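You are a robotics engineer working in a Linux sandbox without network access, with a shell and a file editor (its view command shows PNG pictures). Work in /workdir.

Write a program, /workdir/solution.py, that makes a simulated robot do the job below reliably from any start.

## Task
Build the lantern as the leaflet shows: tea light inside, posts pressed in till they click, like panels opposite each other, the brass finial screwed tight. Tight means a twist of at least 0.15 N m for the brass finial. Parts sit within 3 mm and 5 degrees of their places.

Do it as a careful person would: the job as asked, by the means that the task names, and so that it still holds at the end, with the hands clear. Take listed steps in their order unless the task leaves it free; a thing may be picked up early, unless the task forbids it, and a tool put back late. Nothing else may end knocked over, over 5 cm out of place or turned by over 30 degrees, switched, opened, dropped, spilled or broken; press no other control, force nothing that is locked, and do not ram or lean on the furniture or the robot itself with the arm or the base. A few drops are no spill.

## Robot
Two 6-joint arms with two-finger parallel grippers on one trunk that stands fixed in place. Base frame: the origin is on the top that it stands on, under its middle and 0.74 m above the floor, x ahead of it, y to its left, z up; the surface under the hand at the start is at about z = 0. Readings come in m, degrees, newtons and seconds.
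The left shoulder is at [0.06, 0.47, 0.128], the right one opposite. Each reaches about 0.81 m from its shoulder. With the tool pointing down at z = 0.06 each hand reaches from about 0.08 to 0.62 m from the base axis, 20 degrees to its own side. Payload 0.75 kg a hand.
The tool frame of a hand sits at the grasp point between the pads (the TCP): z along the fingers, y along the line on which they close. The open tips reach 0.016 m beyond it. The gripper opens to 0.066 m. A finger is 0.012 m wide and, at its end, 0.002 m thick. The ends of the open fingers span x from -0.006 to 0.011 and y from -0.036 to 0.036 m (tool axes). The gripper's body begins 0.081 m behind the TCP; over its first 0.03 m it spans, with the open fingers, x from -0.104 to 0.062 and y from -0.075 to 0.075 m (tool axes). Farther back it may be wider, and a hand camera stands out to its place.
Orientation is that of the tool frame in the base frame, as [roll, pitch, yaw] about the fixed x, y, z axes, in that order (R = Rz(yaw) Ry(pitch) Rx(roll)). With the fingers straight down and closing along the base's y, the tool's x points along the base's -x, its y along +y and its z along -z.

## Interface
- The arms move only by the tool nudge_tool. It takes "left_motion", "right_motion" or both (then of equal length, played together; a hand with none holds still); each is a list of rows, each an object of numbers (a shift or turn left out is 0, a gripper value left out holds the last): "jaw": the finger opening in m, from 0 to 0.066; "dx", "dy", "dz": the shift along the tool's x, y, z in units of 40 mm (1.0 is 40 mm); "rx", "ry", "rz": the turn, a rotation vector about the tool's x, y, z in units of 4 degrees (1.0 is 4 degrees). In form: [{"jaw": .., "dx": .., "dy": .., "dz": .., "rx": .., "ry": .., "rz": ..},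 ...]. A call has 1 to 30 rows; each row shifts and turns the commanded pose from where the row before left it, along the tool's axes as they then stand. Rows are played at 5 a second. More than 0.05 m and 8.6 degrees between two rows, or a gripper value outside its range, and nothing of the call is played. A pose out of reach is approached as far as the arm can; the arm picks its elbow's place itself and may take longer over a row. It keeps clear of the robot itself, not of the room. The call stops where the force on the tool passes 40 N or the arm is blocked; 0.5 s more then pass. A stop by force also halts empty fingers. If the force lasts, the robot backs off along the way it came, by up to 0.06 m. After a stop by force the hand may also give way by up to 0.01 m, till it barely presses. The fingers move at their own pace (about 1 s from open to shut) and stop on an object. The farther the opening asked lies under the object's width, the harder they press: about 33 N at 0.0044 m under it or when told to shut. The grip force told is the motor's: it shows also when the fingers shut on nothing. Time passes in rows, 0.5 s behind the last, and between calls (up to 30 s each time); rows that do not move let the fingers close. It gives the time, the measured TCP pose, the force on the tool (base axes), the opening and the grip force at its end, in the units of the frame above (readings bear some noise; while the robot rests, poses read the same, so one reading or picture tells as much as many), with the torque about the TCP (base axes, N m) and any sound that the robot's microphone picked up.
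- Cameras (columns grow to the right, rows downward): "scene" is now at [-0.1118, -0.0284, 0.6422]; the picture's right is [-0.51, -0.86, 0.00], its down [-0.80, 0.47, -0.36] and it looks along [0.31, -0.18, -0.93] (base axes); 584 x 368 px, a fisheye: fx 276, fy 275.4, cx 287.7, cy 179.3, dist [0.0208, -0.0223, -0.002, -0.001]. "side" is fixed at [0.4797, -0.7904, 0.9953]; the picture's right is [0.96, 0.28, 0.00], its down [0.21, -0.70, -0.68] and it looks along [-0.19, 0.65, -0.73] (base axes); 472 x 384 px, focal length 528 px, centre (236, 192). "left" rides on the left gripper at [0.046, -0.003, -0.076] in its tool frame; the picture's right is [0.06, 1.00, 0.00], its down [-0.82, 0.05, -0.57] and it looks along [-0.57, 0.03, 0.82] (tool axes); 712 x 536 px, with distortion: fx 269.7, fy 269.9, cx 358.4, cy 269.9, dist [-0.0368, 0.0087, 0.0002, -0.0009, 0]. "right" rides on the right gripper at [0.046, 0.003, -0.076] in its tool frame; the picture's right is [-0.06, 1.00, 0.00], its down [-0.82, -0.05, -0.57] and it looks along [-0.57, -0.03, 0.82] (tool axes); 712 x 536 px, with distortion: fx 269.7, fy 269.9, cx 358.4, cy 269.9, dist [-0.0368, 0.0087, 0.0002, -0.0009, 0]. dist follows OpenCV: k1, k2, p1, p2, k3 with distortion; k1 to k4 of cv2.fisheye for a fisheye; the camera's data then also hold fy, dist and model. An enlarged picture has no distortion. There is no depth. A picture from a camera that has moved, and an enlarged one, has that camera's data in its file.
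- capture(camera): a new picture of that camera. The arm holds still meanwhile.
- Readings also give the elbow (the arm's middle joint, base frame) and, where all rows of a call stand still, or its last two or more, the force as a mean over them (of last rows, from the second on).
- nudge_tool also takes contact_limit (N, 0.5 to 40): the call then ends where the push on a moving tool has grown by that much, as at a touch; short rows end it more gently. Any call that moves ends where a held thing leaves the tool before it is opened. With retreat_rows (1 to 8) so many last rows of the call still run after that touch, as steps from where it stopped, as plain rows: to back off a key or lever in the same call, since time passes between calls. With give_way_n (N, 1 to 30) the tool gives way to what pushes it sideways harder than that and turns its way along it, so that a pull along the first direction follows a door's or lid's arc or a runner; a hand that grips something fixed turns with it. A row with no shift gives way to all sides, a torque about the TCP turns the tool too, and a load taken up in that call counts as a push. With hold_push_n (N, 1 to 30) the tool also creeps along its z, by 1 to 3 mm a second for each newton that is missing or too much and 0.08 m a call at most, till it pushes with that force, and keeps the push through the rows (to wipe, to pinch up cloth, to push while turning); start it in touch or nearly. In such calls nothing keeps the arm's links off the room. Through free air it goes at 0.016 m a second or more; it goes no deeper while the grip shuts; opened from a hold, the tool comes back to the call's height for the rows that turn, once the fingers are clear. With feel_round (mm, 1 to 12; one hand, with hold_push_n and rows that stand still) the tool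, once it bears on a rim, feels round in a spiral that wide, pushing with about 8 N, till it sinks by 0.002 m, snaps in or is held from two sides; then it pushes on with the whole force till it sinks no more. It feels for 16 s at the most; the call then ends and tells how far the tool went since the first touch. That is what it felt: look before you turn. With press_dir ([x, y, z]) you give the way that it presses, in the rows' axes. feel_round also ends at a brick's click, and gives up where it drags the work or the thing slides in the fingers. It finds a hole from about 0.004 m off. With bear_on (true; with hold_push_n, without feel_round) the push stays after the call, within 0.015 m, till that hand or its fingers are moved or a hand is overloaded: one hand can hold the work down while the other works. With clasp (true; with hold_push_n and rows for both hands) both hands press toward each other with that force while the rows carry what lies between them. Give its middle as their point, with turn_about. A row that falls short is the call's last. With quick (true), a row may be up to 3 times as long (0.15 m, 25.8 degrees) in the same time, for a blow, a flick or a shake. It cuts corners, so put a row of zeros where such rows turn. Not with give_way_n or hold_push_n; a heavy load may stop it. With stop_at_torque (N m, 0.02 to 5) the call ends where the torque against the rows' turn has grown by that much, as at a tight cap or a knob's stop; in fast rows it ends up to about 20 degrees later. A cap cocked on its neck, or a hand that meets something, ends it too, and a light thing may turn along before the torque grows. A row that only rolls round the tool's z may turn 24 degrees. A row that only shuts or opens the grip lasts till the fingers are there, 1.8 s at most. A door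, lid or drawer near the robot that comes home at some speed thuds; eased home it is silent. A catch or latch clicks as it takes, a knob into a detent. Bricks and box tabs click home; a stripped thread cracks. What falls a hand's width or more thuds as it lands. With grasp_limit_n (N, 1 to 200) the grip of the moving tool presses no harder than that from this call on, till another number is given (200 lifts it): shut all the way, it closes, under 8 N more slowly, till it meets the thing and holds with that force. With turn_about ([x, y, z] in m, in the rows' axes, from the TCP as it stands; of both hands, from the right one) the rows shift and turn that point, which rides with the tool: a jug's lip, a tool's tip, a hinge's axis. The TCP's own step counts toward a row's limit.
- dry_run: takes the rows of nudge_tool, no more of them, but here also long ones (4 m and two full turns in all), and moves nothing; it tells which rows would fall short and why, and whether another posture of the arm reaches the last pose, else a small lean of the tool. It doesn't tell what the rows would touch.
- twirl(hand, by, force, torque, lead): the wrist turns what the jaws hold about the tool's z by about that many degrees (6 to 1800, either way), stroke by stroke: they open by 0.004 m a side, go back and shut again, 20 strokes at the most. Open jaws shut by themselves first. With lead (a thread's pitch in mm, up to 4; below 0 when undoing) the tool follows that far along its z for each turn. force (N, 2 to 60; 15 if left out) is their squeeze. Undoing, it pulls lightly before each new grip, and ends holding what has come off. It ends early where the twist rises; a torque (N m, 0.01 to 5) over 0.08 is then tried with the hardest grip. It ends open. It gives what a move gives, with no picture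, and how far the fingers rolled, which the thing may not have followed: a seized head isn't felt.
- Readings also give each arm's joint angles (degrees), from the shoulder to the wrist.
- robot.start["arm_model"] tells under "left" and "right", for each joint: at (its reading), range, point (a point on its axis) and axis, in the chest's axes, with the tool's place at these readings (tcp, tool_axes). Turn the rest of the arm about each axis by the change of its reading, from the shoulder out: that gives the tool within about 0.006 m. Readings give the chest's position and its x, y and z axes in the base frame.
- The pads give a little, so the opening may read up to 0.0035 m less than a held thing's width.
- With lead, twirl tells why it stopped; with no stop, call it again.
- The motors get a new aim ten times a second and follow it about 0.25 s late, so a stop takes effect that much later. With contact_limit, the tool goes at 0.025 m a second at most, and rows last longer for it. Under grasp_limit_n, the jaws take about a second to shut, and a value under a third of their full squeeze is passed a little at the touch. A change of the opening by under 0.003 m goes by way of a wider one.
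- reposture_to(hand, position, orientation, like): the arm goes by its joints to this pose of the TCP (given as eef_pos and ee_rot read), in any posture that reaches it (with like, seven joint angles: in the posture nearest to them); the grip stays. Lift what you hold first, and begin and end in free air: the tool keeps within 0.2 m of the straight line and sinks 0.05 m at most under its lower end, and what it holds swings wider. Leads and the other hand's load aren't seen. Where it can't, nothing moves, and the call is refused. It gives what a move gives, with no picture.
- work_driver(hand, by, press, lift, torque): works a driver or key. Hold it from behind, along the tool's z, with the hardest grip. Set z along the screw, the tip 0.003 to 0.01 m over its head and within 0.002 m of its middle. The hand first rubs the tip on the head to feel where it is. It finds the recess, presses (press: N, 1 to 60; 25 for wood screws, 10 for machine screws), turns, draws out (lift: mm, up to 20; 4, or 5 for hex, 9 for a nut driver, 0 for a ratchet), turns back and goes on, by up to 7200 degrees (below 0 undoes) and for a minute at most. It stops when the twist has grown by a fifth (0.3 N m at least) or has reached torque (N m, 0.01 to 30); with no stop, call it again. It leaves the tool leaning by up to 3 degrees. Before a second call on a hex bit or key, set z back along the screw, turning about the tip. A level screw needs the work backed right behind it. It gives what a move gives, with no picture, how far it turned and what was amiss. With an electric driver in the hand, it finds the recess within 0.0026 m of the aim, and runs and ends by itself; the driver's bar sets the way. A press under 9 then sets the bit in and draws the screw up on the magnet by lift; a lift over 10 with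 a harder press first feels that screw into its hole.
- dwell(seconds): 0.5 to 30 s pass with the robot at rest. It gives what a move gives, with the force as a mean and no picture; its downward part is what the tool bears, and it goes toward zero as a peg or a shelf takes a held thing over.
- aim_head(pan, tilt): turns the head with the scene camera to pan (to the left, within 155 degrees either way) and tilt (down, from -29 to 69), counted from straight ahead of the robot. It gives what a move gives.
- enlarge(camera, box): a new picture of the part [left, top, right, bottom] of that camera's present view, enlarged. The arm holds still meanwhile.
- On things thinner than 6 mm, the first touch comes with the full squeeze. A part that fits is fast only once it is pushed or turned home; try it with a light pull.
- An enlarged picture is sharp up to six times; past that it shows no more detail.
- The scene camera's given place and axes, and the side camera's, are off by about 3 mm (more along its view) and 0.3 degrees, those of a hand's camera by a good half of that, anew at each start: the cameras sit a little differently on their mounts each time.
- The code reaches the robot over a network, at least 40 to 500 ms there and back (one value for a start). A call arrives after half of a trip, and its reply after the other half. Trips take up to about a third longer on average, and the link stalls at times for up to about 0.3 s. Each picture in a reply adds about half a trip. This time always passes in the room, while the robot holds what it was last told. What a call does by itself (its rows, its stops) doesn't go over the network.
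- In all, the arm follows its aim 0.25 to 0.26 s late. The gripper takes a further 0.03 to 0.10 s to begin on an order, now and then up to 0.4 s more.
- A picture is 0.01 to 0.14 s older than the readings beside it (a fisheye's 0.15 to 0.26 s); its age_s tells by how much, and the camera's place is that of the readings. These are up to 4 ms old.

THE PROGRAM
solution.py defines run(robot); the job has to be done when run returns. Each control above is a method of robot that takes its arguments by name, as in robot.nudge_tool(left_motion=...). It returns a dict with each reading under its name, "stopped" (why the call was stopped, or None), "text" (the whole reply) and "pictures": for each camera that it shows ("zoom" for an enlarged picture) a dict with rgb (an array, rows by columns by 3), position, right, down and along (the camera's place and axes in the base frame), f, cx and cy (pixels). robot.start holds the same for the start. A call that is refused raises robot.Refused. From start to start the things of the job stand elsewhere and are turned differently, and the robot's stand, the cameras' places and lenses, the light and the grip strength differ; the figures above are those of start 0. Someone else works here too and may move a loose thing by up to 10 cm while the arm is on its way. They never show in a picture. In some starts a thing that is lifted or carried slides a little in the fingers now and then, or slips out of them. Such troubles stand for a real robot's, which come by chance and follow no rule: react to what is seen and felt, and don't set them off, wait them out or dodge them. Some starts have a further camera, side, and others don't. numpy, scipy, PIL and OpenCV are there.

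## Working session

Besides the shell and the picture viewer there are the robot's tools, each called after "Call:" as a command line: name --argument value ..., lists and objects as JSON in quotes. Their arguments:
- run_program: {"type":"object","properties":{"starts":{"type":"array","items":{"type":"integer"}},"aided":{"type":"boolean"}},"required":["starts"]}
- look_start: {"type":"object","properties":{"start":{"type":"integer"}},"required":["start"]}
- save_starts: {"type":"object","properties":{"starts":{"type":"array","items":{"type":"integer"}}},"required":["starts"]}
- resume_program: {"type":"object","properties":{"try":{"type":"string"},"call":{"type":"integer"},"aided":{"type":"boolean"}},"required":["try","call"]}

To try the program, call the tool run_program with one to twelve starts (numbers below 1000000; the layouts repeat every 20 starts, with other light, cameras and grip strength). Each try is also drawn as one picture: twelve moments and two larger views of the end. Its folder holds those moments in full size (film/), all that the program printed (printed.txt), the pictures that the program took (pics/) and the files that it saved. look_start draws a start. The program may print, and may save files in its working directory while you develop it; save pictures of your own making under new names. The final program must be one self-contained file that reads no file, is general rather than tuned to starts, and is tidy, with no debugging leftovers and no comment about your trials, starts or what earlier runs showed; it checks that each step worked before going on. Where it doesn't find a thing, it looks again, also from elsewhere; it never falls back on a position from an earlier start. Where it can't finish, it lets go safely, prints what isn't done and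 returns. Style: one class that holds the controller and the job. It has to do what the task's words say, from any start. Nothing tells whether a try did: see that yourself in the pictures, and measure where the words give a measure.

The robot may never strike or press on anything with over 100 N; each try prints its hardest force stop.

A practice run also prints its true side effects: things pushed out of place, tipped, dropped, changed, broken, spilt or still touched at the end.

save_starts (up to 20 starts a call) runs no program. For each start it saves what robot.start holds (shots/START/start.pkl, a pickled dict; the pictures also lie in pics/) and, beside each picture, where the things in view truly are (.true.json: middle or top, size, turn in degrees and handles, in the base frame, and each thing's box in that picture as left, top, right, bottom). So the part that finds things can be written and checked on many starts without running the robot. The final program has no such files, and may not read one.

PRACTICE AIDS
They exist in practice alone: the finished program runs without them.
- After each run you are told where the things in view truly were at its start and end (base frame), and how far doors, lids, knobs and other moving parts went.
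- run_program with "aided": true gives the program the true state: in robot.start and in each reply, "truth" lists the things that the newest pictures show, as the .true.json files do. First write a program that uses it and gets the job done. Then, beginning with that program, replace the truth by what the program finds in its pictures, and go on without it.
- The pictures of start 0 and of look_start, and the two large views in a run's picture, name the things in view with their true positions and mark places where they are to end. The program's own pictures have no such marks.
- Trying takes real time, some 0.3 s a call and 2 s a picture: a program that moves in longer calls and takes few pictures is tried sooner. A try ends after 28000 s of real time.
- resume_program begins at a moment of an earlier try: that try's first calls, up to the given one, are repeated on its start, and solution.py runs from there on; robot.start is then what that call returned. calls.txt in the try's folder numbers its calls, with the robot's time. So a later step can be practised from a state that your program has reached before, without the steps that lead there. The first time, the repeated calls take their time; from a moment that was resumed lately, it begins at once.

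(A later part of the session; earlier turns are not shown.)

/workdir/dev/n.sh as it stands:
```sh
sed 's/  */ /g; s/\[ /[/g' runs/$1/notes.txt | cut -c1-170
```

Call:
run_program --starts '[2,15,1,3,12,19]' --aided true

```text
start 2: the program crashed; ended at 377 s after 178 calls; force stops 0; side effects: ln finial is still touched; picture: runs/028_start2/film.png
truly, at the start (base frame, m): battery tea light middle [0.483, -0.066, 0.029], turned 140.0 degrees; copper tree panel middle [0.258, -0.1, 0.061], turned -90.0 degrees; gold sunburst panel middle [0.31, -0.1, 0.061], turned -90.0 degrees; copper tree panel middle [0.362, -0.1, 0.061], turned -90.0 degrees; gold sunburst panel middle [0.414, -0.1, 0.061], turned -90.0 degrees; lantern roof middle [0.437, 0.327, 0.038], turned -87.0 degrees; copper roof step middle [0.444, 0.099, 0.015], turned 147.0 degrees; black roof step middle [0.491, 0.183, 0.015], turned 131.0 degrees; grooved post middle [0.265, 0.275, 0.071], turned -90.0 degrees; grooved post middle [0.32, 0.275, 0.071], turned -90.0 degrees; grooved post middle [0.265, 0.33, 0.071], turned -90.0 degrees; grooved post middle [0.32, 0.33, 0.071], turned -90.0 degrees; brass finial middle [0.424, 0.159, 0.027], turned 32.0 degrees; lantern project board middle [0.365, 0.105, 0.015], turned -90.0 degrees; lantern base middle [0.315, 0.105, 0.02], turned -90.0 degrees; blue t-shirt middle [0.459, -0.31, 0.038]
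truly, at the end (base frame, m): battery tea light middle [0.483, -0.066, 0.029], turned 140.0 degrees; copper tree panel middle [0.257, -0.1, 0.061], turned -90.0 degrees; gold sunburst panel middle [0.309, -0.1, 0.061], turned -90.0 degrees; copper tree panel middle [0.361, -0.1, 0.061], turned -90.0 degrees; gold sunburst panel middle [0.413, -0.1, 0.061], turned -90.0 degrees; lantern roof middle [0.439, 0.321, 0.038], turned -123.0 degrees; copper roof step middle [0.44, 0.322, 0.037], turned 147.0 degrees; black roof step middle [0.44, 0.322, 0.049], turned 147.0 degrees; grooved post middle [0.265, 0.275, 0.071], turned -90.0 degrees; grooved post middle [0.32, 0.275, 0.071], turned -90.0 degrees; grooved post middle [0.265, 0.33, 0.071], turned -90.0 degrees; grooved post middle [0.32, 0.33, 0.071], turned -90.0 degrees; brass finial middle [0.439, 0.321, 0.075], turned 77.0 degrees; red t-shirt middle [0.45, 0.529, 0.039]; white shirt tray middle [0.455, 0.525, 0.025], turned -90.0 degrees; lantern base middle [0.315, 0.105, 0.02], turned -90.0 degrees
real 776
Traceback (most recent call last):
  File "solution.py", line 1343, in run
    try: main(x)
         ~~~~^^^
  File "solution.py", line 1392, in main
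    while x.steps: x.fit_next()
                   ~~~~~~~~~~^^
  File "solution.py", line 1274, in fit_next
    self.screw(plan.hand, (plan.goal @ plan.grip)[:3, 2])
    ~~~~~~~~~~^^^^^^^^^^^^^^^^^^^^^^^^^^^^^^^^^^^^^^^^^^^
  File "solution.py", line 1375, in screw
    stopped=x.roll(h,angle,8 if total<1500 else 2.5,stop_at_torque=0.2)
  File "solution.py", line 744, in roll
    stopped = self.ask("nudge_tool", **{hand + "_motion": [{"rz": angle / count / 4}] * count}, **options)["stopped"]
              ~~~~~~~~^^^^^^^^^^^^^^^^^^^^^^^^^^^^^^^^^^^^^^^^^^^^^^^^^^^^^^^^^^^^^^^^^^^^^^^^^^^^^^^^^^^^
  File "solution.py", line 1324, in ask
    try: r=super().ask(control,**kw)
           ~~~~~~~~~~~^^^^^^^^^^^^^^
  File "solution.py", line 575, in ask
    reply = getattr(self.robot, control)(**arguments)
Refused: the rows must be a list of 1 to 30 entries

start 15: the program crashed; ended at 167 s after 94 calls; force stops 0; side effects: ln step0 is still touched; picture: runs/028_start15/film.png
truly, at the start (base frame, m): battery tea light middle [0.161, 0.231, 0.02], turned -85.0 degrees; copper tree panel middle [0.258, -0.2, 0.061], turned -90.0 degrees; gold sunburst panel middle [0.31, -0.2, 0.061], turned -90.0 degrees; copper tree panel middle [0.362, -0.2, 0.061], turned -90.0 degrees; gold sunburst panel middle [0.414, -0.2, 0.061], turned -90.0 degrees; lantern roof middle [0.437, 0.227, 0.038], turned -87.0 degrees; copper roof step middle [0.478, 0.007, 0.015], turned 151.0 degrees; black roof step middle [0.34, 0.269, 0.015], turned -170.0 degrees; grooved post middle [0.265, 0.175, 0.071], turned -90.0 degrees; grooved post middle [0.32, 0.175, 0.071], turned -90.0 degrees; grooved post middle [0.265, 0.23, 0.071], turned -90.0 degrees; grooved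 post middle [0.32, 0.23, 0.071], turned -90.0 degrees; brass finial middle [0.238, 0.12, 0.027], turned 159.0 degrees; lantern base middle [0.315, 0.005, 0.02], turned -90.0 degrees; lantern project board middle [0.365, 0.005, 0.015], turned -90.0 degrees; red t-shirt middle [0.45, 0.429, 0.039]
truly, at the end (base frame, m): battery tea light middle [0.161, 0.231, 0.02], turned -85.0 degrees; copper tree panel middle [0.258, -0.2, 0.061], turned -90.0 degrees; gold sunburst panel middle [0.31, -0.2, 0.061], turned -90.0 degrees; copper tree panel middle [0.362, -0.2, 0.061], turned -90.0 degrees; gold sunburst panel middle [0.414, -0.2, 0.061], turned -90.0 degrees; lantern roof middle [0.435, 0.226, 0.038], turned -87.0 degrees; copper roof step middle [0.436, 0.226, 0.06], turned -178.0 degrees; black roof step middle [0.34, 0.269, 0.015], turned -170.0 degrees; grooved post middle [0.265, 0.175, 0.071], turned -90.0 degrees; grooved post middle [0.32, 0.175, 0.071], turned -90.0 degrees; grooved post middle [0.265, 0.23, 0.071], turned -90.0 degrees; grooved post middle [0.32, 0.23, 0.071], turned -90.0 degrees; brass finial middle [0.238, 0.12, 0.027], turned 159.0 degrees; red t-shirt middle [0.45, 0.429, 0.039]; white shirt tray middle [0.455, 0.425, 0.025], turned -90.0 degrees; lantern base middle [0.315, 0.005, 0.02], turned -90.0 degrees
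real 415
Traceback (most recent call last):
  File "solution.py", line 1343, in run
    try: main(x)
         ~~~~^^^
  File "solution.py", line 1392, in main
    while x.steps: x.fit_next()
                   ~~~~~~~~~~^^
  File "solution.py", line 1272, in fit_next
    (self.slip_in if kind == "post" else self.tap_in)(plan.hand, inverse(self.seat()) @ plan.goal)
    ~~~~~~~~~~~~~~~~~~~~~~~~~~~~~~~~~~~~~~~~~~~~~~~~~^^^^^^^^^^^^^^^^^^^^^^^^^^^^^^^^^^^^^^^^^^^^^
  File "solution.py", line 1151, in tap_in
    raise Unfinished(f"the {part.kind} doesn't go in")
<run_path>.Unfinished: the copper step doesn't go in

start 1: the program crashed; ended at 195 s after 91 calls; force stops 0; side effects: none; picture: runs/028_start1/film.png
truly, at the start (base frame, m): battery tea light middle [0.31, -0.112, 0.029], turned -65.0 degrees; copper tree panel middle [0.158, -0.2, 0.061], turned -90.0 degrees; gold sunburst panel middle [0.21, -0.2, 0.061], turned -90.0 degrees; copper tree panel middle [0.262, -0.2, 0.061], turned -90.0 degrees; gold sunburst panel middle [0.314, -0.2, 0.061], turned -90.0 degrees; lantern roof middle [0.347, 0.245, 0.038], turned -85.0 degrees; copper roof step middle [0.384, 0.053, 0.015], turned -44.0 degrees; black roof step middle [0.255, 0.137, 0.015], turned 15.0 degrees; grooved post middle [0.165, 0.175, 0.071], turned -90.0 degrees; grooved post middle [0.22, 0.175, 0.071], turned -90.0 degrees; grooved post middle [0.165, 0.23, 0.071], turned -90.0 degrees; grooved post middle [0.22, 0.23, 0.071], turned -90.0 degrees; brass finial middle [0.31, 0.11, 0.027], turned 3.0 degrees; lantern leaflet middle [0.53, 0.018, 0.133], turned -90.0 degrees; lantern base middle [0.215, 0.005, 0.02], turned -90.0 degrees; lantern project board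 middle [0.265, 0.005, 0.015], turned -90.0 degrees
truly, at the end (base frame, m): battery tea light middle [0.31, -0.112, 0.029], turned -65.0 degrees; copper tree panel middle [0.158, -0.2, 0.061], turned -90.0 degrees; gold sunburst panel middle [0.21, -0.2, 0.061], turned -90.0 degrees; copper tree panel middle [0.262, -0.2, 0.061], turned -90.0 degrees; gold sunburst panel middle [0.314, -0.2, 0.061], turned -90.0 degrees; lantern roof middle [0.347, 0.245, 0.038], turned -85.0 degrees; copper roof step middle [0.384, 0.053, 0.015], turned -44.0 degrees; black roof step middle [0.255, 0.137, 0.015], turned 15.0 degrees; grooved post middle [0.165, 0.175, 0.071], turned -90.0 degrees; grooved post middle [0.22, 0.175, 0.071], turned -90.0 degrees; grooved post middle [0.262, -0.043, 0.083], turned -90.0 degrees; grooved post middle [0.167, -0.043, 0.083], turned -90.0 degrees; brass finial middle [0.31, 0.11, 0.027], turned 3.0 degrees; lantern base middle [0.215, 0.005, 0.02], turned -90.0 degrees; lantern project board middle [0.265, 0.005, 0.015], turned -90.0 degrees; blue t-shirt middle [0.359, -0.41, 0.038]
real 450
Traceback (most recent call last):
  File "solution.py", line 1343, in run
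    try: main(x)
         ~~~~^^^
  File "solution.py", line 1396, in main
    while len(x.steps)>3: x.fit_next()
                          ~~~~~~~~~~^^
  File "solution.py", line 1271, in fit_next
    self.take(plan)
    ~~~~~~~~~^^^^^^
  File "solution.py", line 1054, in take
    self.travel(hand, part.pose @ plan.grip @ pose(UP * -BACK), self.opening_for(name))
    ~~~~~~~~~~~^^^^^^^^^^^^^^^^^^^^^^^^^^^^^^^^^^^^^^^^^^^^^^^^^^^^^^^^^^^^^^^^^^^^^^^^
  File "solution.py", line 843, in travel
    raise Unfinished(f"the {hand} arm finds no clear way")
<run_path>.Unfinished: the left arm finds no clear way

start 3: the program crashed; ended at 455 s after 197 calls; force stops 0; side effects: none; picture: runs/028_start3/film.png
truly, at the start (base frame, m): battery tea light middle [0.416, -0.076, 0.029], turned 41.0 degrees; copper tree panel middle [0.208, -0.25, 0.061], turned -90.0 degrees; gold sunburst panel middle [0.26, -0.25, 0.061], turned -90.0 degrees; copper tree panel middle [0.312, -0.25, 0.061], turned -90.0 degrees; gold sunburst panel middle [0.364, -0.25, 0.061], turned -90.0 degrees; lantern roof middle [0.376, 0.122, 0.038], turned 8.0 degrees; copper roof step middle [0.388, 0.0, 0.015], turned -118.0 degrees; black roof step middle [0.401, -0.242, 0.015], turned -169.0 degrees; grooved post middle [0.215, 0.125, 0.071], turned -90.0 degrees; grooved post middle [0.27, 0.125, 0.071], turned -90.0 degrees; grooved post middle [0.215, 0.18, 0.071], turned -90.0 degrees; grooved post middle [0.27, 0.18, 0.071], turned -90.0 degrees; brass finial middle [0.398, -0.332, 0.027], turned -35.0 degrees; lantern base middle [0.265, -0.045, 0.02], turned -90.0 degrees; lantern project board middle [0.315, -0.045, 0.015], turned -90.0 degrees; lantern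 leaflet middle [0.575, -0.045, 0.133], turned -90.0 degrees
truly, at the end (base frame, m): battery tea light middle [0.416, -0.076, 0.029], turned 41.0 degrees; copper tree panel middle [0.265, 0.002, 0.083], turned -180.0 degrees; gold sunburst panel middle [0.314, -0.045, 0.083], turned -90.0 degrees; copper tree panel middle [0.265, -0.094, 0.083], turned -180.0 degrees; gold sunburst panel middle [0.217, -0.046, 0.083], turned -90.0 degrees; lantern roof middle [0.399, 0.181, 0.038], turned 10.0 degrees; copper roof step middle [0.388, 0.0, 0.015], turned -118.0 degrees; black roof step middle [0.401, -0.242, 0.015], turned -169.0 degrees; grooved post middle [0.313, -0.093, 0.083], turned -90.0 degrees; grooved post middle [0.217, -0.093, 0.083], turned -90.0 degrees; grooved post middle [0.313, 0.003, 0.083], turned -180.0 degrees; grooved post middle [0.217, 0.003, 0.083], turned -90.0 degrees; brass finial middle [0.398, -0.332, 0.027], turned -35.0 degrees; lantern project board middle [0.315, -0.045, 0.015], turned -90.0 degrees; lantern base middle [0.265, -0.045, 0.02], turned -90.0 degrees; white shirt tray middle [0.405, 0.375, 0.025], turned -90.0 degrees
real 846
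Traceback (most recent call last):
  File "solution.py", line 1343, in run
    try: main(x)
         ~~~~^^^
  File "solution.py", line 1396, in main
    while len(x.steps)>3: x.fit_next()
                          ~~~~~~~~~~^^
  File "solution.py", line 1271, in fit_next
    self.take(plan)
    ~~~~~~~~~^^^^^^
  File "solution.py", line 1065, in take
    raise Mishap(f"the fingers missed the {name}")
<run_path>.Mishap: the fingers missed the roof

start 12: the program ran to its end; ended at 513 s after 256 calls; force stops 0; side effects: none; picture: runs/028_start12/film.png
truly, at the start (base frame, m): battery tea light middle [0.098, 0.114, 0.024], turned -135.0 degrees; copper tree panel middle [0.158, -0.15, 0.061], turned -90.0 degrees; gold sunburst panel middle [0.21, -0.15, 0.061], turned -90.0 degrees; copper tree panel middle [0.262, -0.15, 0.061], turned -90.0 degrees; gold sunburst panel middle [0.314, -0.15, 0.061], turned -90.0 degrees; lantern roof middle [0.337, 0.277, 0.038], turned -87.0 degrees; copper roof step middle [0.113, -0.173, 0.015], turned -53.0 degrees; black roof step middle [0.138, 0.348, 0.015], turned -118.0 degrees; grooved post middle [0.165, 0.225, 0.071], turned -90.0 degrees; grooved post middle [0.22, 0.225, 0.071], turned -90.0 degrees; grooved post middle [0.165, 0.28, 0.071], turned -90.0 degrees; grooved post middle [0.22, 0.28, 0.071], turned -90.0 degrees; brass finial middle [0.174, 0.187, 0.027], turned -10.0 degrees; lantern project board middle [0.265, 0.055, 0.015], turned -90.0 degrees; lantern leaflet middle [0.529, 0.077, 0.133], turned -91.0 degrees; lantern base middle [0.215, 0.055, 0.02], turned -90.0 degrees
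truly, at the end (base frame, m): battery tea light middle [0.097, 0.114, 0.024], turned -135.0 degrees; copper tree panel middle [0.215, 0.103, 0.083], turned 0.0 degrees; gold sunburst panel middle [0.263, 0.054, 0.083], turned -90.0 degrees; copper tree panel middle [0.215, 0.007, 0.083], turned 180.0 degrees; gold sunburst panel middle [0.167, 0.055, 0.083], turned -90.0 degrees; lantern roof middle [0.214, 0.054, 0.165], turned 180.0 degrees; copper roof step middle [0.112, -0.173, 0.014], turned -54.0 degrees; black roof step middle [0.138, 0.348, 0.015], turned -118.0 degrees; grooved post middle [0.263, 0.103, 0.083], turned 180.0 degrees; grooved post middle [0.167, 0.102, 0.083], turned -90.0 degrees; grooved post middle [0.167, 0.006, 0.083], turned -90.0 degrees; grooved post middle [0.263, 0.007, 0.083], turned -90.0 degrees; brass finial middle [0.174, 0.187, 0.027], turned -10.0 degrees; red t-shirt middle [0.35, 0.479, 0.039]; blue t-shirt middle [0.359, -0.36, 0.038]; white shirt tray middle [0.355, 0.475, 0.025], turned -90.0 degrees
real 1013

start 19: the program ran to its end; ended at 587 s after 312 calls; force stops 0; side effects: none; picture: runs/028_start19/film.png
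truly, at the start (base frame, m): battery tea light middle [0.257, -0.065, 0.029], turned -89.0 degrees; copper tree panel middle [0.208, -0.15, 0.061], turned -90.0 degrees; gold sunburst panel middle [0.26, -0.15, 0.061], turned -90.0 degrees; copper tree panel middle [0.312, -0.15, 0.061], turned -90.0 degrees; gold sunburst panel middle [0.364, -0.15, 0.061], turned -90.0 degrees; lantern roof middle [0.387, 0.277, 0.038], turned -87.0 degrees; copper roof step middle [0.405, 0.108, 0.015], turned -30.0 degrees; black roof step middle [0.405, -0.135, 0.015], turned -100.0 degrees; grooved post middle [0.215, 0.225, 0.071], turned -90.0 degrees; grooved post middle [0.27, 0.225, 0.071], turned -90.0 degrees; grooved post middle [0.215, 0.28, 0.071], turned -90.0 degrees; grooved post middle [0.27, 0.28, 0.071], turned -90.0 degrees; brass finial middle [0.197, -0.221, 0.027], turned 101.0 degrees; lantern base middle [0.265, 0.055, 0.02], turned -90.0 degrees; lantern project board middle [0.315, 0.055, 0.015], turned -90.0 degrees; lantern leaflet middle [0.575, 0.055, 0.133], turned -90.0 degrees
truly, at the end (base frame, m): battery tea light middle [0.257, -0.065, 0.029], turned -89.0 degrees; copper tree panel middle [0.265, 0.102, 0.083], turned 0.0 degrees; gold sunburst panel middle [0.313, 0.055, 0.083], turned -90.0 degrees; copper tree panel middle [0.265, 0.007, 0.083], turned -180.0 degrees; gold sunburst panel middle [0.217, 0.055, 0.083], turned -90.0 degrees; lantern roof middle [0.264, 0.055, 0.165], turned -90.0 degrees; copper roof step middle [0.405, 0.108, 0.015], turned -30.0 degrees; black roof step middle [0.405, -0.135, 0.015], turned -100.0 degrees; grooved post middle [0.313, 0.103, 0.083], turned -180.0 degrees; grooved post middle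 [0.217, 0.102, 0.083], turned -90.0 degrees; grooved post middle [0.313, 0.007, 0.083], turned -90.0 degrees; grooved post middle [0.217, 0.006, 0.083], turned -90.0 degrees; brass finial middle [0.197, -0.221, 0.027], turned 101.0 degrees; red t-shirt middle [0.4, 0.479, 0.039]; blue t-shirt middle [0.409, -0.359, 0.038]; white shirt tray middle [0.405, 0.475, 0.025], turned -90.0 degrees
real 1178
```

```bash
cd /workdir; sed -i 's#| cut -c1-170#| sed "s/np.float64//g" | cut -c1-170#' dev/n.sh; sh dev/n.sh 028_start19 | grep -v " near \| fit \|checkp\|options" | cut -c1-120 | awk 'NR<52 || /PRESS|HEARD|lift|TRY|end/'
```

```text
[5 7s] stand [-262.5 -53.7 0. 0. 0. 0. ]
[19 45s] PLAN post 2 left [-50. 228.6 92.9 180. 30. 90. ] 1.3
[24 56s] gripped [-0.3 -1.1 -0. -0.2 0.3 -0. ] 0.0153
[33 75s] move [8. 3. -3.9] -> [3.4 3.1 -2.2] [0.5, -3.4, 6.1]
[34 76s] move [8. -1.5 -1.5 -1.9] -> [1. 1.8 -2.3] [-4.5, 10.4, -1.0]
[35 78s] move [8. -1.5 -1.5 -7.7] -> [1.5 -0.1 -5. ] [0.8, 1.3, 5.2]
[36 80s] move [0. 1.5 -0.1 -8. ] -> [0.9 -0.9 -8.5] [5.9, -10.3, 1.7]
[37 81s] move [0. 1.5 -0.1 -10.5] -> [1.2 -1. -8.5] [2.2, -3.8, 5.2]
[38 82s] HEARD snap
[38 82s] pressed 4 [0.6 -0.8 0.6 -0.2 0. -0.2] [0.9, 1.8, 5.9]
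[41 86s] PLAN post 1 left [5. 227.1 74.8 180. 20. 90. ] 0.3
[46 96s] gripped [-0.3 -0.9 -0.3 -0.1 -0.2 -0.4] 0.0147
[54 115s] move [8. 3. -3.9] -> [3.8 2.8 -2.1] [-0.2, -0.4, 4.9]
[55 116s] move [8. -1.5 -1.5 -1.8] -> [0.6 0.9 -2.3] [-0.9, 12.0, -0.8]
[56 118s] move [8. -1.5 -1.5 -7.6] -> [1. -0.6 -4.7] [1.4, 0.4, 5.7]
[57 120s] move [0. 1. -0.6 -8. ] -> [0.6 -0.8 -9.1] [2.3, -10.5, 0.9]
[58 121s] move [0. 1. -0.6 -10.5] -> [0.7 -0.9 -9.2] [0.5, -1.6, 6.2]
[59 122s] HEARD snap
[59 122s] pressed 4 [-0.1 -0.8 -0.2 0.1 0.2 0.2] [-0.8, 5.5, 4.7]
[62 126s] PLAN post 4 left [-52.1 170. 74.8 180. 20. 180. ] 0.4
[67 136s] gripped [1.1 0.3 -0.1 -0. -0.2 -0.2] 0.0153
[73 148s] move [8. 3. -3.9] -> [3.9 1.9 -2.2] [-0.3, -0.9, 5.6]
[74 149s] move [8. -1.5 -1.5 -1.9] -> [0.5 1. -2.1] [-4.1, 10.9, -1.6]
[75 151s] move [8. -1.5 -1.5 -7.7] -> [1.2 1.3 -5.9] [0.6, 1.2, 5.6]
[76 153s] move [0. 1.2 1.3 -8. ] -> [0.6 0.4 -8.3] [1.5, -4.7, -0.5]
[77 154s] move [0. 1.2 1.3 -10.5] -> [0.7 0.5 -8.5] [-2.2, 0.9, 5.2]
[78 155s] HEARD snap
[78 155s] pressed 4 [-0. 0.3 0.1 -0.2 0.4 0.1] [-3.6, 5.6, 4.7]
[81 159s] PLAN post 3 left [5. 172.1 74.8 180. 20. 90. ] 0.2
[87 170s] gripped [-0.8 -0.6 -0.7 0.2 0.2 -0.4] 0.0153
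[94 183s] move [8. 3. -3.9] -> [4.6 2.2 -1.4] [-0.6, -0.8, 8.8]
[95 184s] move [8. -1.5 -1.5 -1.1] -> [0.8 0.1 -2.5] [-0.6, 8.6, -1.0]
[96 186s] move [8. -1.5 -1.5 -6.9] -> [1.4 -1. -5.4] [0.6, 1.1, 6.9]
[97 188s] move [0. 1.4 -1. -8. ] -> [1.1 -1.4 -7.7] [2.2, -7.7, 0.7]
[98 189s] HEARD snap
[98 189s] move [0. 1.4 -1. -10.5] -> [0.9 -1. -9. ] [-2.5, 1.8, 6.5]
[101 193s] PLAN tree panel 1 left [-57. -201.4 104.9 180. 30. 90. ] 1.5
[106 204s] gripped [0.9 -0.1 -0.3 0.1 -0.4 -0.2] 0.002
[113 221s] TRY tree panel 0.114 [-1.1 -0.7 116.5 -0.1 0.3 -0.2] [0.1 0.6 110. 0. 0.3 -0.1] [-0.9, -1.3, 3.6] IN
[115 224s] HEARD pop
[115 224s] TRY tree panel 0.106 [-1.1 0.4 107.8 0. 0.3 -0.1] [0.7 1. 100.5 0.2 -0. 0.2] [-1.4, 3.8, 0.2] IN
[116 230s] down [0.1 0.4 0.5 -0.1 0.1 0.5] [-1.3, -1.5, 5.0]
[119 235s] PLAN tree panel 2 right [47. -205.6 84.1 -180. 10. -90. ] 0.9
[125 250s] gripped [1.1 0.6 0. -0.1 -0.3 -0. ] 0.0021
[134 269s] TRY tree panel 0.114 [0.9 -1.3 114.5 -0.2 -0. -0. ] [-0. -0.4 110.7 -0.3 -0. -0. ] [9.2, 21.5, 7.6] IN
[136 272s] TRY tree panel 0.106 [0.1 -0.6 108.2 -0.3 -0.1 -0.2] [0.5 1.3 102.8 0.2 -0.2 0.2] [7.2, 18.7, 5.3] IN
[137 278s] HEARD pop, pop
[137 278s] down [-0.3 1.1 7.8 0.7 -0.3 0.2] [1.4, 1.6, 5.0]
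[140 282s] PLAN sunburst panel 1 right [-5. -208.6 104.9 -180. 30. -90. ] 1.5
[146 295s] gripped [0.9 -0.5 -0.9 -0.1 -0.2 -0.3] 0.0018
[155 314s] TRY sunburst panel 0.114 [1.5 -1.1 114.4 -0.1 0.2 -0.1] [-0.6 0.5 109.1 -0.1 0.1 0.1] [11.1, 14.8, 5.0] IN
[160 323s] TRY sunburst panel 0.106 [0.8 -1.1 108.7 -0. -0. -0.2] [-0.3 0.7 100.1 -0. -0. 0. ] [9.7, 15.6, 5.6] IN
[177 358s] TRY sunburst panel 0.114 [1.2 0.1 114.7 -0.1 -0.1 0.1] [-0.6 -0.4 109.2 -0. 0.1 0.1] [7.2, 18.9, 4.4] IN
[179 362s] TRY sunburst panel 0.106 [1.1 -0.4 106.9 0.1 0. -0.2] [-0.4 -0.2 103.1 0. 0. 0.2] [5.6, 15.8, 5.3] IN
[180 368s] HEARD pop
[197 404s] TRY roof 0.008 [0.5 -0.1 10.6 0.1 -0.2 0.1] [0.7 0.4 4.2 0.1 -0.2 0.3] [0.5, -1.9, 2.8] IN
[201 409s] PRESS 1 -1 left [45.2 -46.6 164.3 180. 0. 60. ] 1.1 0
[203 416s] HEARD snap
[204 417s] HEARD pop
[205 418s] HEARD snap
[209 423s] lift [2.3 -1.3 6.9 0. -0.1 0. ] [0.4, -0.8, -5.0] 1
[209 423s] PRESS -1 -1 left [-46.3 -47. 164.2 180. 0. 90. ] 0.8 1
[217 434s] HEARD snap
[218 436s] lift [3.1 -0.2 8.8 -1.2 -1.1 0.2] [0.5, 0.1, -5.7] 2
[218 436s] PRESS 1 1 left [45.9 45.4 164.3 180. 0. 120. ] 0.8 2
[224 447s] HEARD snap
[225 449s] HEARD pop
[225 449s] lift [0.7 -2. 4.7 -0.7 -0.4 -0.1] [0.4, 0.2, -4.8] 2
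[225 449s] PRESS -1 1 left [-46.6 45. 164.2 180. 0. 90. ] 0.8 2
[234 461s] HEARD snap
[235 463s] lift [1.8 -0.1 5.2 -0.4 -0.5 -0.1] [-0.4, -0.6, -5.1] 3
[235 463s] PRESS 1 -1 left [45.2 -46.6 164.3 180. 0. 60. ] 1.1 3
[239 474s] HEARD pop
[240 474s] HEARD snap
[245 481s] lift [0.7 0.2 8.6 -1.4 -0.5 0.2] [2.3, -4.2, -4.0] 3
[245 481s] PRESS -1 -1 left [-46.3 -47. 164.2 180. 0. 90. ] 0.8 3
[250 489s] HEARD pop
[251 490s] HEARD snap
[255 496s] lift [1.7 1.1 10.4 -2. -0.9 0.4] [2.9, -7.5, -1.6] 3
[255 496s] PRESS 1 1 left [45.9 45.4 164.3 180. 0. 120. ] 0.8 3
[259 504s] HEARD snap
[260 506s] HEARD pop
[260 506s] lift [-0.8 0.4 4.2 -0.5 -0.3 -0.2] [0.2, -0.4, -5.4] 3
[260 506s] PRESS -1 1 left [-46.6 45. 164.2 180. 0. 90. ] 0.8 3
[273 523s] lift [0.4 -0.4 6.3 -1.3 -0.2 0.4] [0.7, -3.5, -2.9] 3
[273 523s] PRESS 1 -1 left [45.2 -46.6 164.3 180. 0. 60. ] 1.1 3
[283 541s] HEARD pop
[283 541s] lift [1.5 0.6 7.4 -0.3 0.1 0. ] [0.3, -0.8, -5.1] 2
[283 541s] PRESS -1 -1 left [-46.3 -47. 164.2 180. 0. 90. ] 0.8 2
[289 551s] HEARD pop
[290 552s] HEARD snap
[294 557s] lift [-0.6 2.8 8.6 -0.6 -0. 0.3] [1.1, -3.7, -2.8] 2
[294 557s] PRESS 1 1 left [45.9 45.4 164.3 180. 0. 120. ] 0.8 2
[299 566s] HEARD snap
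[300 568s] HEARD pop
[300 568s] lift [-2.1 -1.2 3.7 -0.8 -0.1 0. ] [0.8, -0.2, -5.3] 2
[300 568s] PRESS -1 1 left [-46.6 45. 164.2 180. 0. 90. ] 0.8 2
[309 580s] HEARD snap
[310 582s] lift [-0.1 3.4 6.1 -0.4 -0.5 -0.1] [1.9, 0.7, -5.5] 3
[312 587s] end 3 [(' roof', [264, 55, 165], 0), (' step', [405, 108, 15], 0), (' step', [405, -135, 15], 0), (' post', [
```

```bash
cd /workdir; sh dev/n.sh 028_start12 | sed -n '/PLAN roof/,$p' | grep -v " near \| fit \|checkp\|options" | cut -c1-120; for s in 1 3 12; do echo; echo $s; sh dev/n.sh 028_start$s | grep "move\|PLAN post\|pressed\|snap" | awk '/PLAN/{printf "\n"} /move/{printf "m"} /pressed/{printf " p%s", $4} /snap/{printf " SNAP"}' | head -6; done
```

```text
[184 376s] PLAN roof left [120.6 221.9 38. 180. 15. -177. ] 0.1
[190 393s] gripped [0.1 -1. -0.3 -0. 0.1 -0. ] 0.0557
[198 411s] TRY roof 0.008 [0.7 0.4 8.9 0.2 0.1 0.1] [0.1 -0.7 4.3 -0. -0.2 -0.2] [0.9, -1.6, 3.6] IN
[199 412s] down [0.5 -1. -0.3 -0.3 -0.1 0. ] [1.4, -3.5, 5.2]
[202 417s] PRESS 1 -1 left [43.9 -47.2 164.3 180. 0. 90. ] 0.8 0
[206 426s] HEARD snap
[206 426s] sink [-0.7 -0.7 -3.3 0.1 -0.1 0.1] [5.2, -11.5, 12.6] 1
[207 428s] HEARD pop
[207 428s] lift [-1. -0. 4.3 -0.8 -0.5 0.1] [0.8, 0.1, -5.5] 0
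[207 428s] PRESS -1 -1 left [-48.1 -47.3 164.2 180. 0. 90. ] 0.8 0
[212 437s] sink [0.1 0.9 -1.3 0.3 -0.1 0.1] [-0.1, 1.3, 1.7] 0
[213 438s] sink [0.2 0.6 -1.7 0.3 -0.1 0.1] [0.1, -1.7, 4.8] 0
[214 439s] HEARD snap
[214 439s] press 5.0 [0.2 0.6 -2.4 0.3 -0.1 0.1] [-0.3, 2.2, 4.8] 1
[215 441s] lift [-0.5 0.6 7.4 -1. -0.2 0.1] [-0.3, -1.2, -5.3] 1
[215 441s] PRESS 1 1 left [43.8 44.8 164.3 180. 0. 90. ] 0.8 1
[218 449s] HEARD snap
[218 449s] sink [-1.1 -0.1 -3.2 0.4 0.4 -0.3] [-2.9, 5.3, -0.3] 2
[219 450s] sink [-1.1 -0.1 -3.2 0.6 0.4 -0.3] [-3.5, 7.6, 2.2] 2
[220 452s] HEARD pop
[220 452s] lift [-0.2 -0.4 3.5 0.1 0. -0.3] [0.2, 0.5, -6.4] 1
[220 452s] PRESS -1 1 left [-48.2 44.7 164.2 180. 0. 90. ] 0.8 1
[223 458s] sink [0.5 1.5 -0.9 0.2 -0.1 0.2] [-0.4, 3.4, 0.0] 1
[224 459s] sink [0.5 1.5 -1. 0.2 -0.1 0.2] [1.0, -1.9, 2.9] 1
[225 460s] sink [0.5 1.6 -1.2 0.2 -0. 0.2] [0.1, -1.1, 3.2] 1
[226 461s] sink [0.5 1.6 -1.3 0.3 -0. 0.2] [-0.4, -1.6, 3.3] 1
[227 462s] sink [0.6 2. -1.8 0.4 -0. 0.2] [-0.7, 1.5, 2.0] 1
[228 463s] HEARD snap
[228 463s] press 5.0 [0.8 1.9 -2.3 0.4 -0. 0.2] [0.1, 1.8, 5.3] 2
[229 465s] lift [0.9 1.2 5.4 -0.6 -0.4 0.2] [0.1, 0.4, -6.4] 2
[229 465s] PRESS 1 -1 left [43.9 -47.2 164.3 180. 0. 90. ] 0.8 2
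[233 476s] sink [0.2 -0.3 -2.1 0.1 0.1 0. ] [0.6, -1.3, 2.6] 2
[234 476s] sink [0.3 -0.6 -3. 0.1 0.1 0. ] [2.8, -5.3, 4.2] 2
[235 478s] sink [0.4 -0.8 -3.2 -0. 0.1 0. ] [1.6, -3.6, 3.8] 2
[236 478s] HEARD snap
[236 478s] press 5.0 [0.4 -1. -3.3 0. -0.1 0. ] [1.7, -0.8, 7.0] 3
[237 480s] lift [0.1 -0.3 8.3 -1.3 -0.8 0. ] [-0.1, 1.2, -7.0] 3
[237 480s] PRESS -1 -1 left [-48.1 -47.3 164.2 180. 0. 90. ] 0.8 3
[241 489s] sink [0.3 1.5 -1.4 0.4 0. 0. ] [-1.6, 6.0, -0.2] 3
[242 490s] HEARD pop
[242 490s] sink [0.2 2.4 -2.5 0.7 0.2 0. ] [-2.3, 11.4, -1.0] 2
[243 491s] HEARD snap
[243 491s] sink [0.1 1.6 -2.5 0.5 0.1 0. ] [1.8, -7.9, 9.5] 3
[244 492s] press 5.0 [0.1 1.7 -2.5 0.5 0.1 0. ] [-0.4, 3.3, 6.8] 3
[245 493s] press 7.5 [0.2 1.5 -2.6 0.4 0. 0. ] [0.8, -2.1, 12.0] 3
[246 494s] press 10.0 [-0. 1.8 -2.6 0.5 0.1 0. ] [-1.5, 7.4, 10.5] 3
[247 495s] press 12.5 [0.1 1.8 -2.7 0.5 0.1 0. ] [0.2, 1.8, 16.3] 3
[248 497s] lift [0.3 1. 8.9 -1.1 -0.2 0. ] [-0.6, 3.4, -5.1] 3
[248 497s] PRESS 1 1 left [43.8 44.8 164.3 180. 0. 90. ] 0.8 3
[251 504s] sink [-2.6 -1.3 -2.8 -0.2 0.2 -0.1] [-1.5, 2.0, 1.2] 3
[252 505s] sink [-2.5 -1.4 -3.3 -0.1 0.2 -0.1] [-1.8, 2.2, 4.9] 3
[253 506s] HEARD snap
[253 506s] press 5.0 [-2.5 -1.3 -3.2 -0.1 0.2 -0.1] [-1.7, 3.1, 8.2] 4
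[254 508s] lift [-2.5 -1.7 4.9 -1.1 -0.2 -0.1] [-0.5, 0.3, -4.9] 4
[256 513s] end 4 [(' roof', [214, 54, 165], 0), (' step', [112, -173, 14], 17), (' step', [138, 348, 15], 0), (' post', 

1

mmmm SNAPm
mmmmmmmmmmmmmmmmmmmmmmmmm SNAP p4

3

mmmm SNAPm
mmmmm SNAP p4
mmmm SNAPm
mmmm SNAPm
12

mmmm SNAPm
mmmmm SNAP p4
mmmmm p4 SNAP p7
mmmm SNAPm SNAP SNAP SNAP SNAP SNAP SNAP SNAP
```

```bash
cd /workdir; sh dev/n.sh 028_start2 | sed -n '/PLAN copper/,$p' | grep -v " near \|checkp\|options" | cut -c1-135
```

```text
[19 53s] PLAN copper step left [127.9 -5.3 29.5 180. 15. 147. ] 0.3
[21 59s] fit copper step [129.5 -5.6 9.1 -0.1 0.1 147.5] d [0.5 0.4 0.1 0. -0.1 0.5] 0.38 128
[24 65s] gripped [3. -0.6 -0.1 -0.1 -0.4 0.2] 0.0412
[28 72s] fit copper step [121.8 220.8 81.7 0.8 0.3 -176.8] d [-0.4 0. 0.4 -0.2 0.4 0.3] 0.36 240
[28 72s] fit roof [122.6 223.4 9.4 -0. -0. -87. ] d [0.6 1.4 -0.1 -0. 0. 0. ] 0.32 514
[32 82s] TRY copper step 0.035 [-0.8 -1. 36.9 0.1 -0.2 -0.3] [0.9 0. 31.3 -0.1 -0.1 0.2] [1.3, -1.2, 3.3] IN
[36 90s] TRY copper step 0.023 [-0. -0.2 25.1 -0.1 -0.1 -0. ] [0.1 -0.6 21.9 -0.3 -0.3 0.1] [0.3, -0.5, 6.3] blocked
[38 94s] TRY copper step 0.023 [-0.5 -0.9 24.7 -0.2 0. -0.1] [-0.1 -0.3 21.9 -0.3 -0.1 -0.1] [-1.5, -0.7, 7.8] blocked
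[40 98s] TRY copper step 0.023 [0.3 -0.9 25.8 0. -0.1 -0.1] [-0.4 -0.6 21.7 -0.1 -0.1 -0.2] [-1.6, -0.9, 8.2] blocked
[43 99s] fit copper step [120.9 223.7 56.3 -0. -2.8 -177.1] d [-0.4 -0.5 0.3 -0.5 2.1 -0.2] 0.29 238
[43 99s] fit roof [122.2 222.6 9.3 -0. -0. -87. ] d [-0.3 -0.8 -0. 0. 0. -0. ] 0.3 409
[46 107s] TRY copper step 0.023 [0.3 -0.6 25.4 -0.2 -0.1 0. ] [0.5 -0.2 21.8 -0.3 -0.1 0. ] [-0.7, -0.8, 11.5] blocked
[48 111s] TRY copper step 0.023 [-0.1 -0.7 25. 0.3 -0.1 -0.4] [-1.4 0.5 19.1 0. 0. 0. ] [1.4, -0.6, 3.5] IN
[49 113s] down [-0.3 0.1 1. -0.2 -0.3 0.3] [0.0, -0.5, 6.2]
[52 118s] PLAN black step left [175.1 79. 29.5 180. 15. 131. ] 0.3
[54 123s] fit black step [176.9 78.5 9. -0.1 -0.2 131.3] d [0.9 0.5 -0. 0.2 0.1 0.3] 0.43 128
[58 131s] gripped [0.9 -0.8 0.8 -0.2 0.1 -0.1] 0.0268
[62 137s] fit black step [122.3 222.2 81.4 0.1 -1. -176.8] d [-0.7 0.2 0.5 0.5 1.9 0.2] 0.34 224
[62 137s] fit roof [122.3 223.1 9.3 -0.1 -0. -86.9] d [0.1 0.5 -0. -0. 0. 0.1] 0.3 544
[65 145s] TRY black step 0.023 [-0.7 -0.4 24.5 -0.2 0. 0.1] [0.4 0. 19.7 -0.3 -0.1 0.1] [1.0, -1.2, 4.3] IN
[67 149s] TRY black step 0.011 [-0.3 -0.7 13.2 -0.1 -0.2 -0.1] [0.4 -0.3 9.9 -0.1 -0.2 0.1] [1.0, -1.3, 8.9] blocked
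[70 155s] TRY black step 0.011 [-0.2 -0.9 12.4 0.2 0.2 -0.3] [-1. 0.1 7.7 0.1 0. -0.3] [0.7, -0.8, 3.8] IN
[71 157s] down [-0.8 -0.1 0.6 -0.1 -0.1 -0.2] [0.7, -1.5, 6.5]
[74 161s] PLAN finial left [109.7 53.3 28. 180. 0. 137. ] 0.3
[76 165s] fit finial [109.7 54.6 9. 0.3 -0. 32.9] d [0.7 0.6 -0. 0.2 0.1 0.9] 0.21 160
[79 171s] gripped [0.8 0.1 -0.1 0.1 0. -0.1] 0.0217
[83 178s] fit finial [122.7 223.5 79.7 1.1 0.8 34. ] d [-0.9 0.8 -0.3 1.2 1.7 0.2] 0.23 164
[83 178s] fit roof [121.6 222.5 9.4 -0.1 -0. -86.8] d [-0.7 -0.5 0.1 -0. 0. 0.1] 0.32 570
[87 188s] TRY finial 0.011 [-0.3 -1.1 13.1 -0. 0. -0.2] [1.3 -0.4 10.7 -0. -0.3 -0. ] [3.9, -2.4, 8.3] blocked
[92 198s] TRY finial 0.011 [-0.3 0.7 12.4 0.1 -0.1 0. ] [-0.3 -0.1 7.9 0.1 -0. 0.2] [1.3, -0.3, 3.1] IN
[93 198s] on [([436, 327, 81], 25), ([436, 326, 38], -87)]
[98 205s] fit roof [121.5 222.5 9.1 -0.1 -0. -87. ] d [-0.2 -0. -0.3 -0. -0. -0.2] 0.29 252
[102 212s] grip [0.3 -0.6 -0.5 0.2 -0.1 0.1] 0.0218
[104 218s] turn 100 [-0.8 -0. -0.3] (-50.8, 0.0218, [-2.6, 0.0, 0.7], 0.13)
[106 223s] turn 200 [-0.4 1.6 -0.6] (48.5, 0.0218, [-1.9, 1.1, -0.2], 0.15)
[108 229s] turn 300 [-0.2 1.4 -0.9] (148.3, 0.0218, [-4.9, 0.7, 0.5], 0.1)
[109 229s] stroke 0 [([434, 326, 78], 81), ([434, 326, 38], -96)]
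[114 238s] fit roof [122. 221.4 9.1 -0.1 -0. -87.7] d [0.5 -1.1 0. 0. 0. -0.7] 0.08 244
[119 248s] grip [0.2 -0.5 -1.1 -0.1 0.1 0.1] 0.0214
[121 253s] turn 400 [-2.4 -0.5 -0.5] (-51.1, 0.0214, [-1.9, 1.1, 4.9], 0.2)
[123 260s] turn 500 [-1. 3.8 -0.5] (48.3, 0.0215, [0.0, 1.5, 0.5], 0.19)
[125 266s] turn 600 [-0.6 2.2 -0.9] (147.8, 0.0215, [6.6, -3.7, 5.5], 0.15)
[126 266s] stroke 1 [([431, 326, 77], 145), ([431, 326, 38], -102)]
[131 274s] fit roof [123. 221.3 9.1 -0.1 -0. -87.4] d [1. -0.1 0. 0. 0. 0.3] 0.07 230
[137 286s] grip [-0.4 -0.3 -0.2 -0.1 0.2 -0. ] 0.0215
[139 292s] turn 700 [-2.4 -0.2 -0.3] (-50.6, 0.0214, [-1.1, 0.0, 5.3], 0.23)
[141 298s] turn 800 [-1.5 2.6 -0.5] (48.1, 0.0214, [-2.4, 2.4, 0.6], 0.14)
[143 304s] turn 900 [-1.3 2.3 -0.7] (147.4, 0.0214, [-0.1, -0.7, -0.3], 0.08)
[144 304s] stroke 2 [([431, 326, 77], -151), ([431, 326, 38], -105)]
[149 312s] fit roof [124.5 220.4 9.1 -0.1 -0. -88. ] d [1.5 -0.9 0. -0. -0. -0.6] 0.07 226
[155 324s] grip [-1.5 -0.1 -0.6 0.1 0.3 -0.1] 0.0213
[157 330s] turn 1000 [-1.1 -1.3 -0.2] (-50.8, 0.0213, [1.6, -1.2, 4.2], 0.19)
[159 337s] turn 1100 [-0.2 1.3 0.1] (48.8, 0.0212, [-1.1, 1.7, 0.0], 0.13)
[161 344s] turn 1200 [-0.8 -1.7 -0.5] (148.1, 0.0212, [0.6, -1.3, 0.7], 0.17)
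[162 344s] stroke 3 [([431, 322, 76], -88), ([431, 322, 38], -124)]
[167 352s] fit roof [125.5 220.5 9.1 -0.1 -0. -88.3] d [1. 0.1 0. -0. 0. -0.2] 0.07 242
[172 362s] grip [-1.7 -1.8 -0.4 -0.1 0.3 -0.3] 0.0219
[174 369s] turn 1300 [-1.5 0.5 -0. ] (-50.0, 0.0218, [-1.7, 1.3, 3.2], 0.2)
[176 375s] turn 1400 [0.4 2.9 0. ] (49.1, 0.0219, [-0.1, 0.6, 2.0], 0.19)
```

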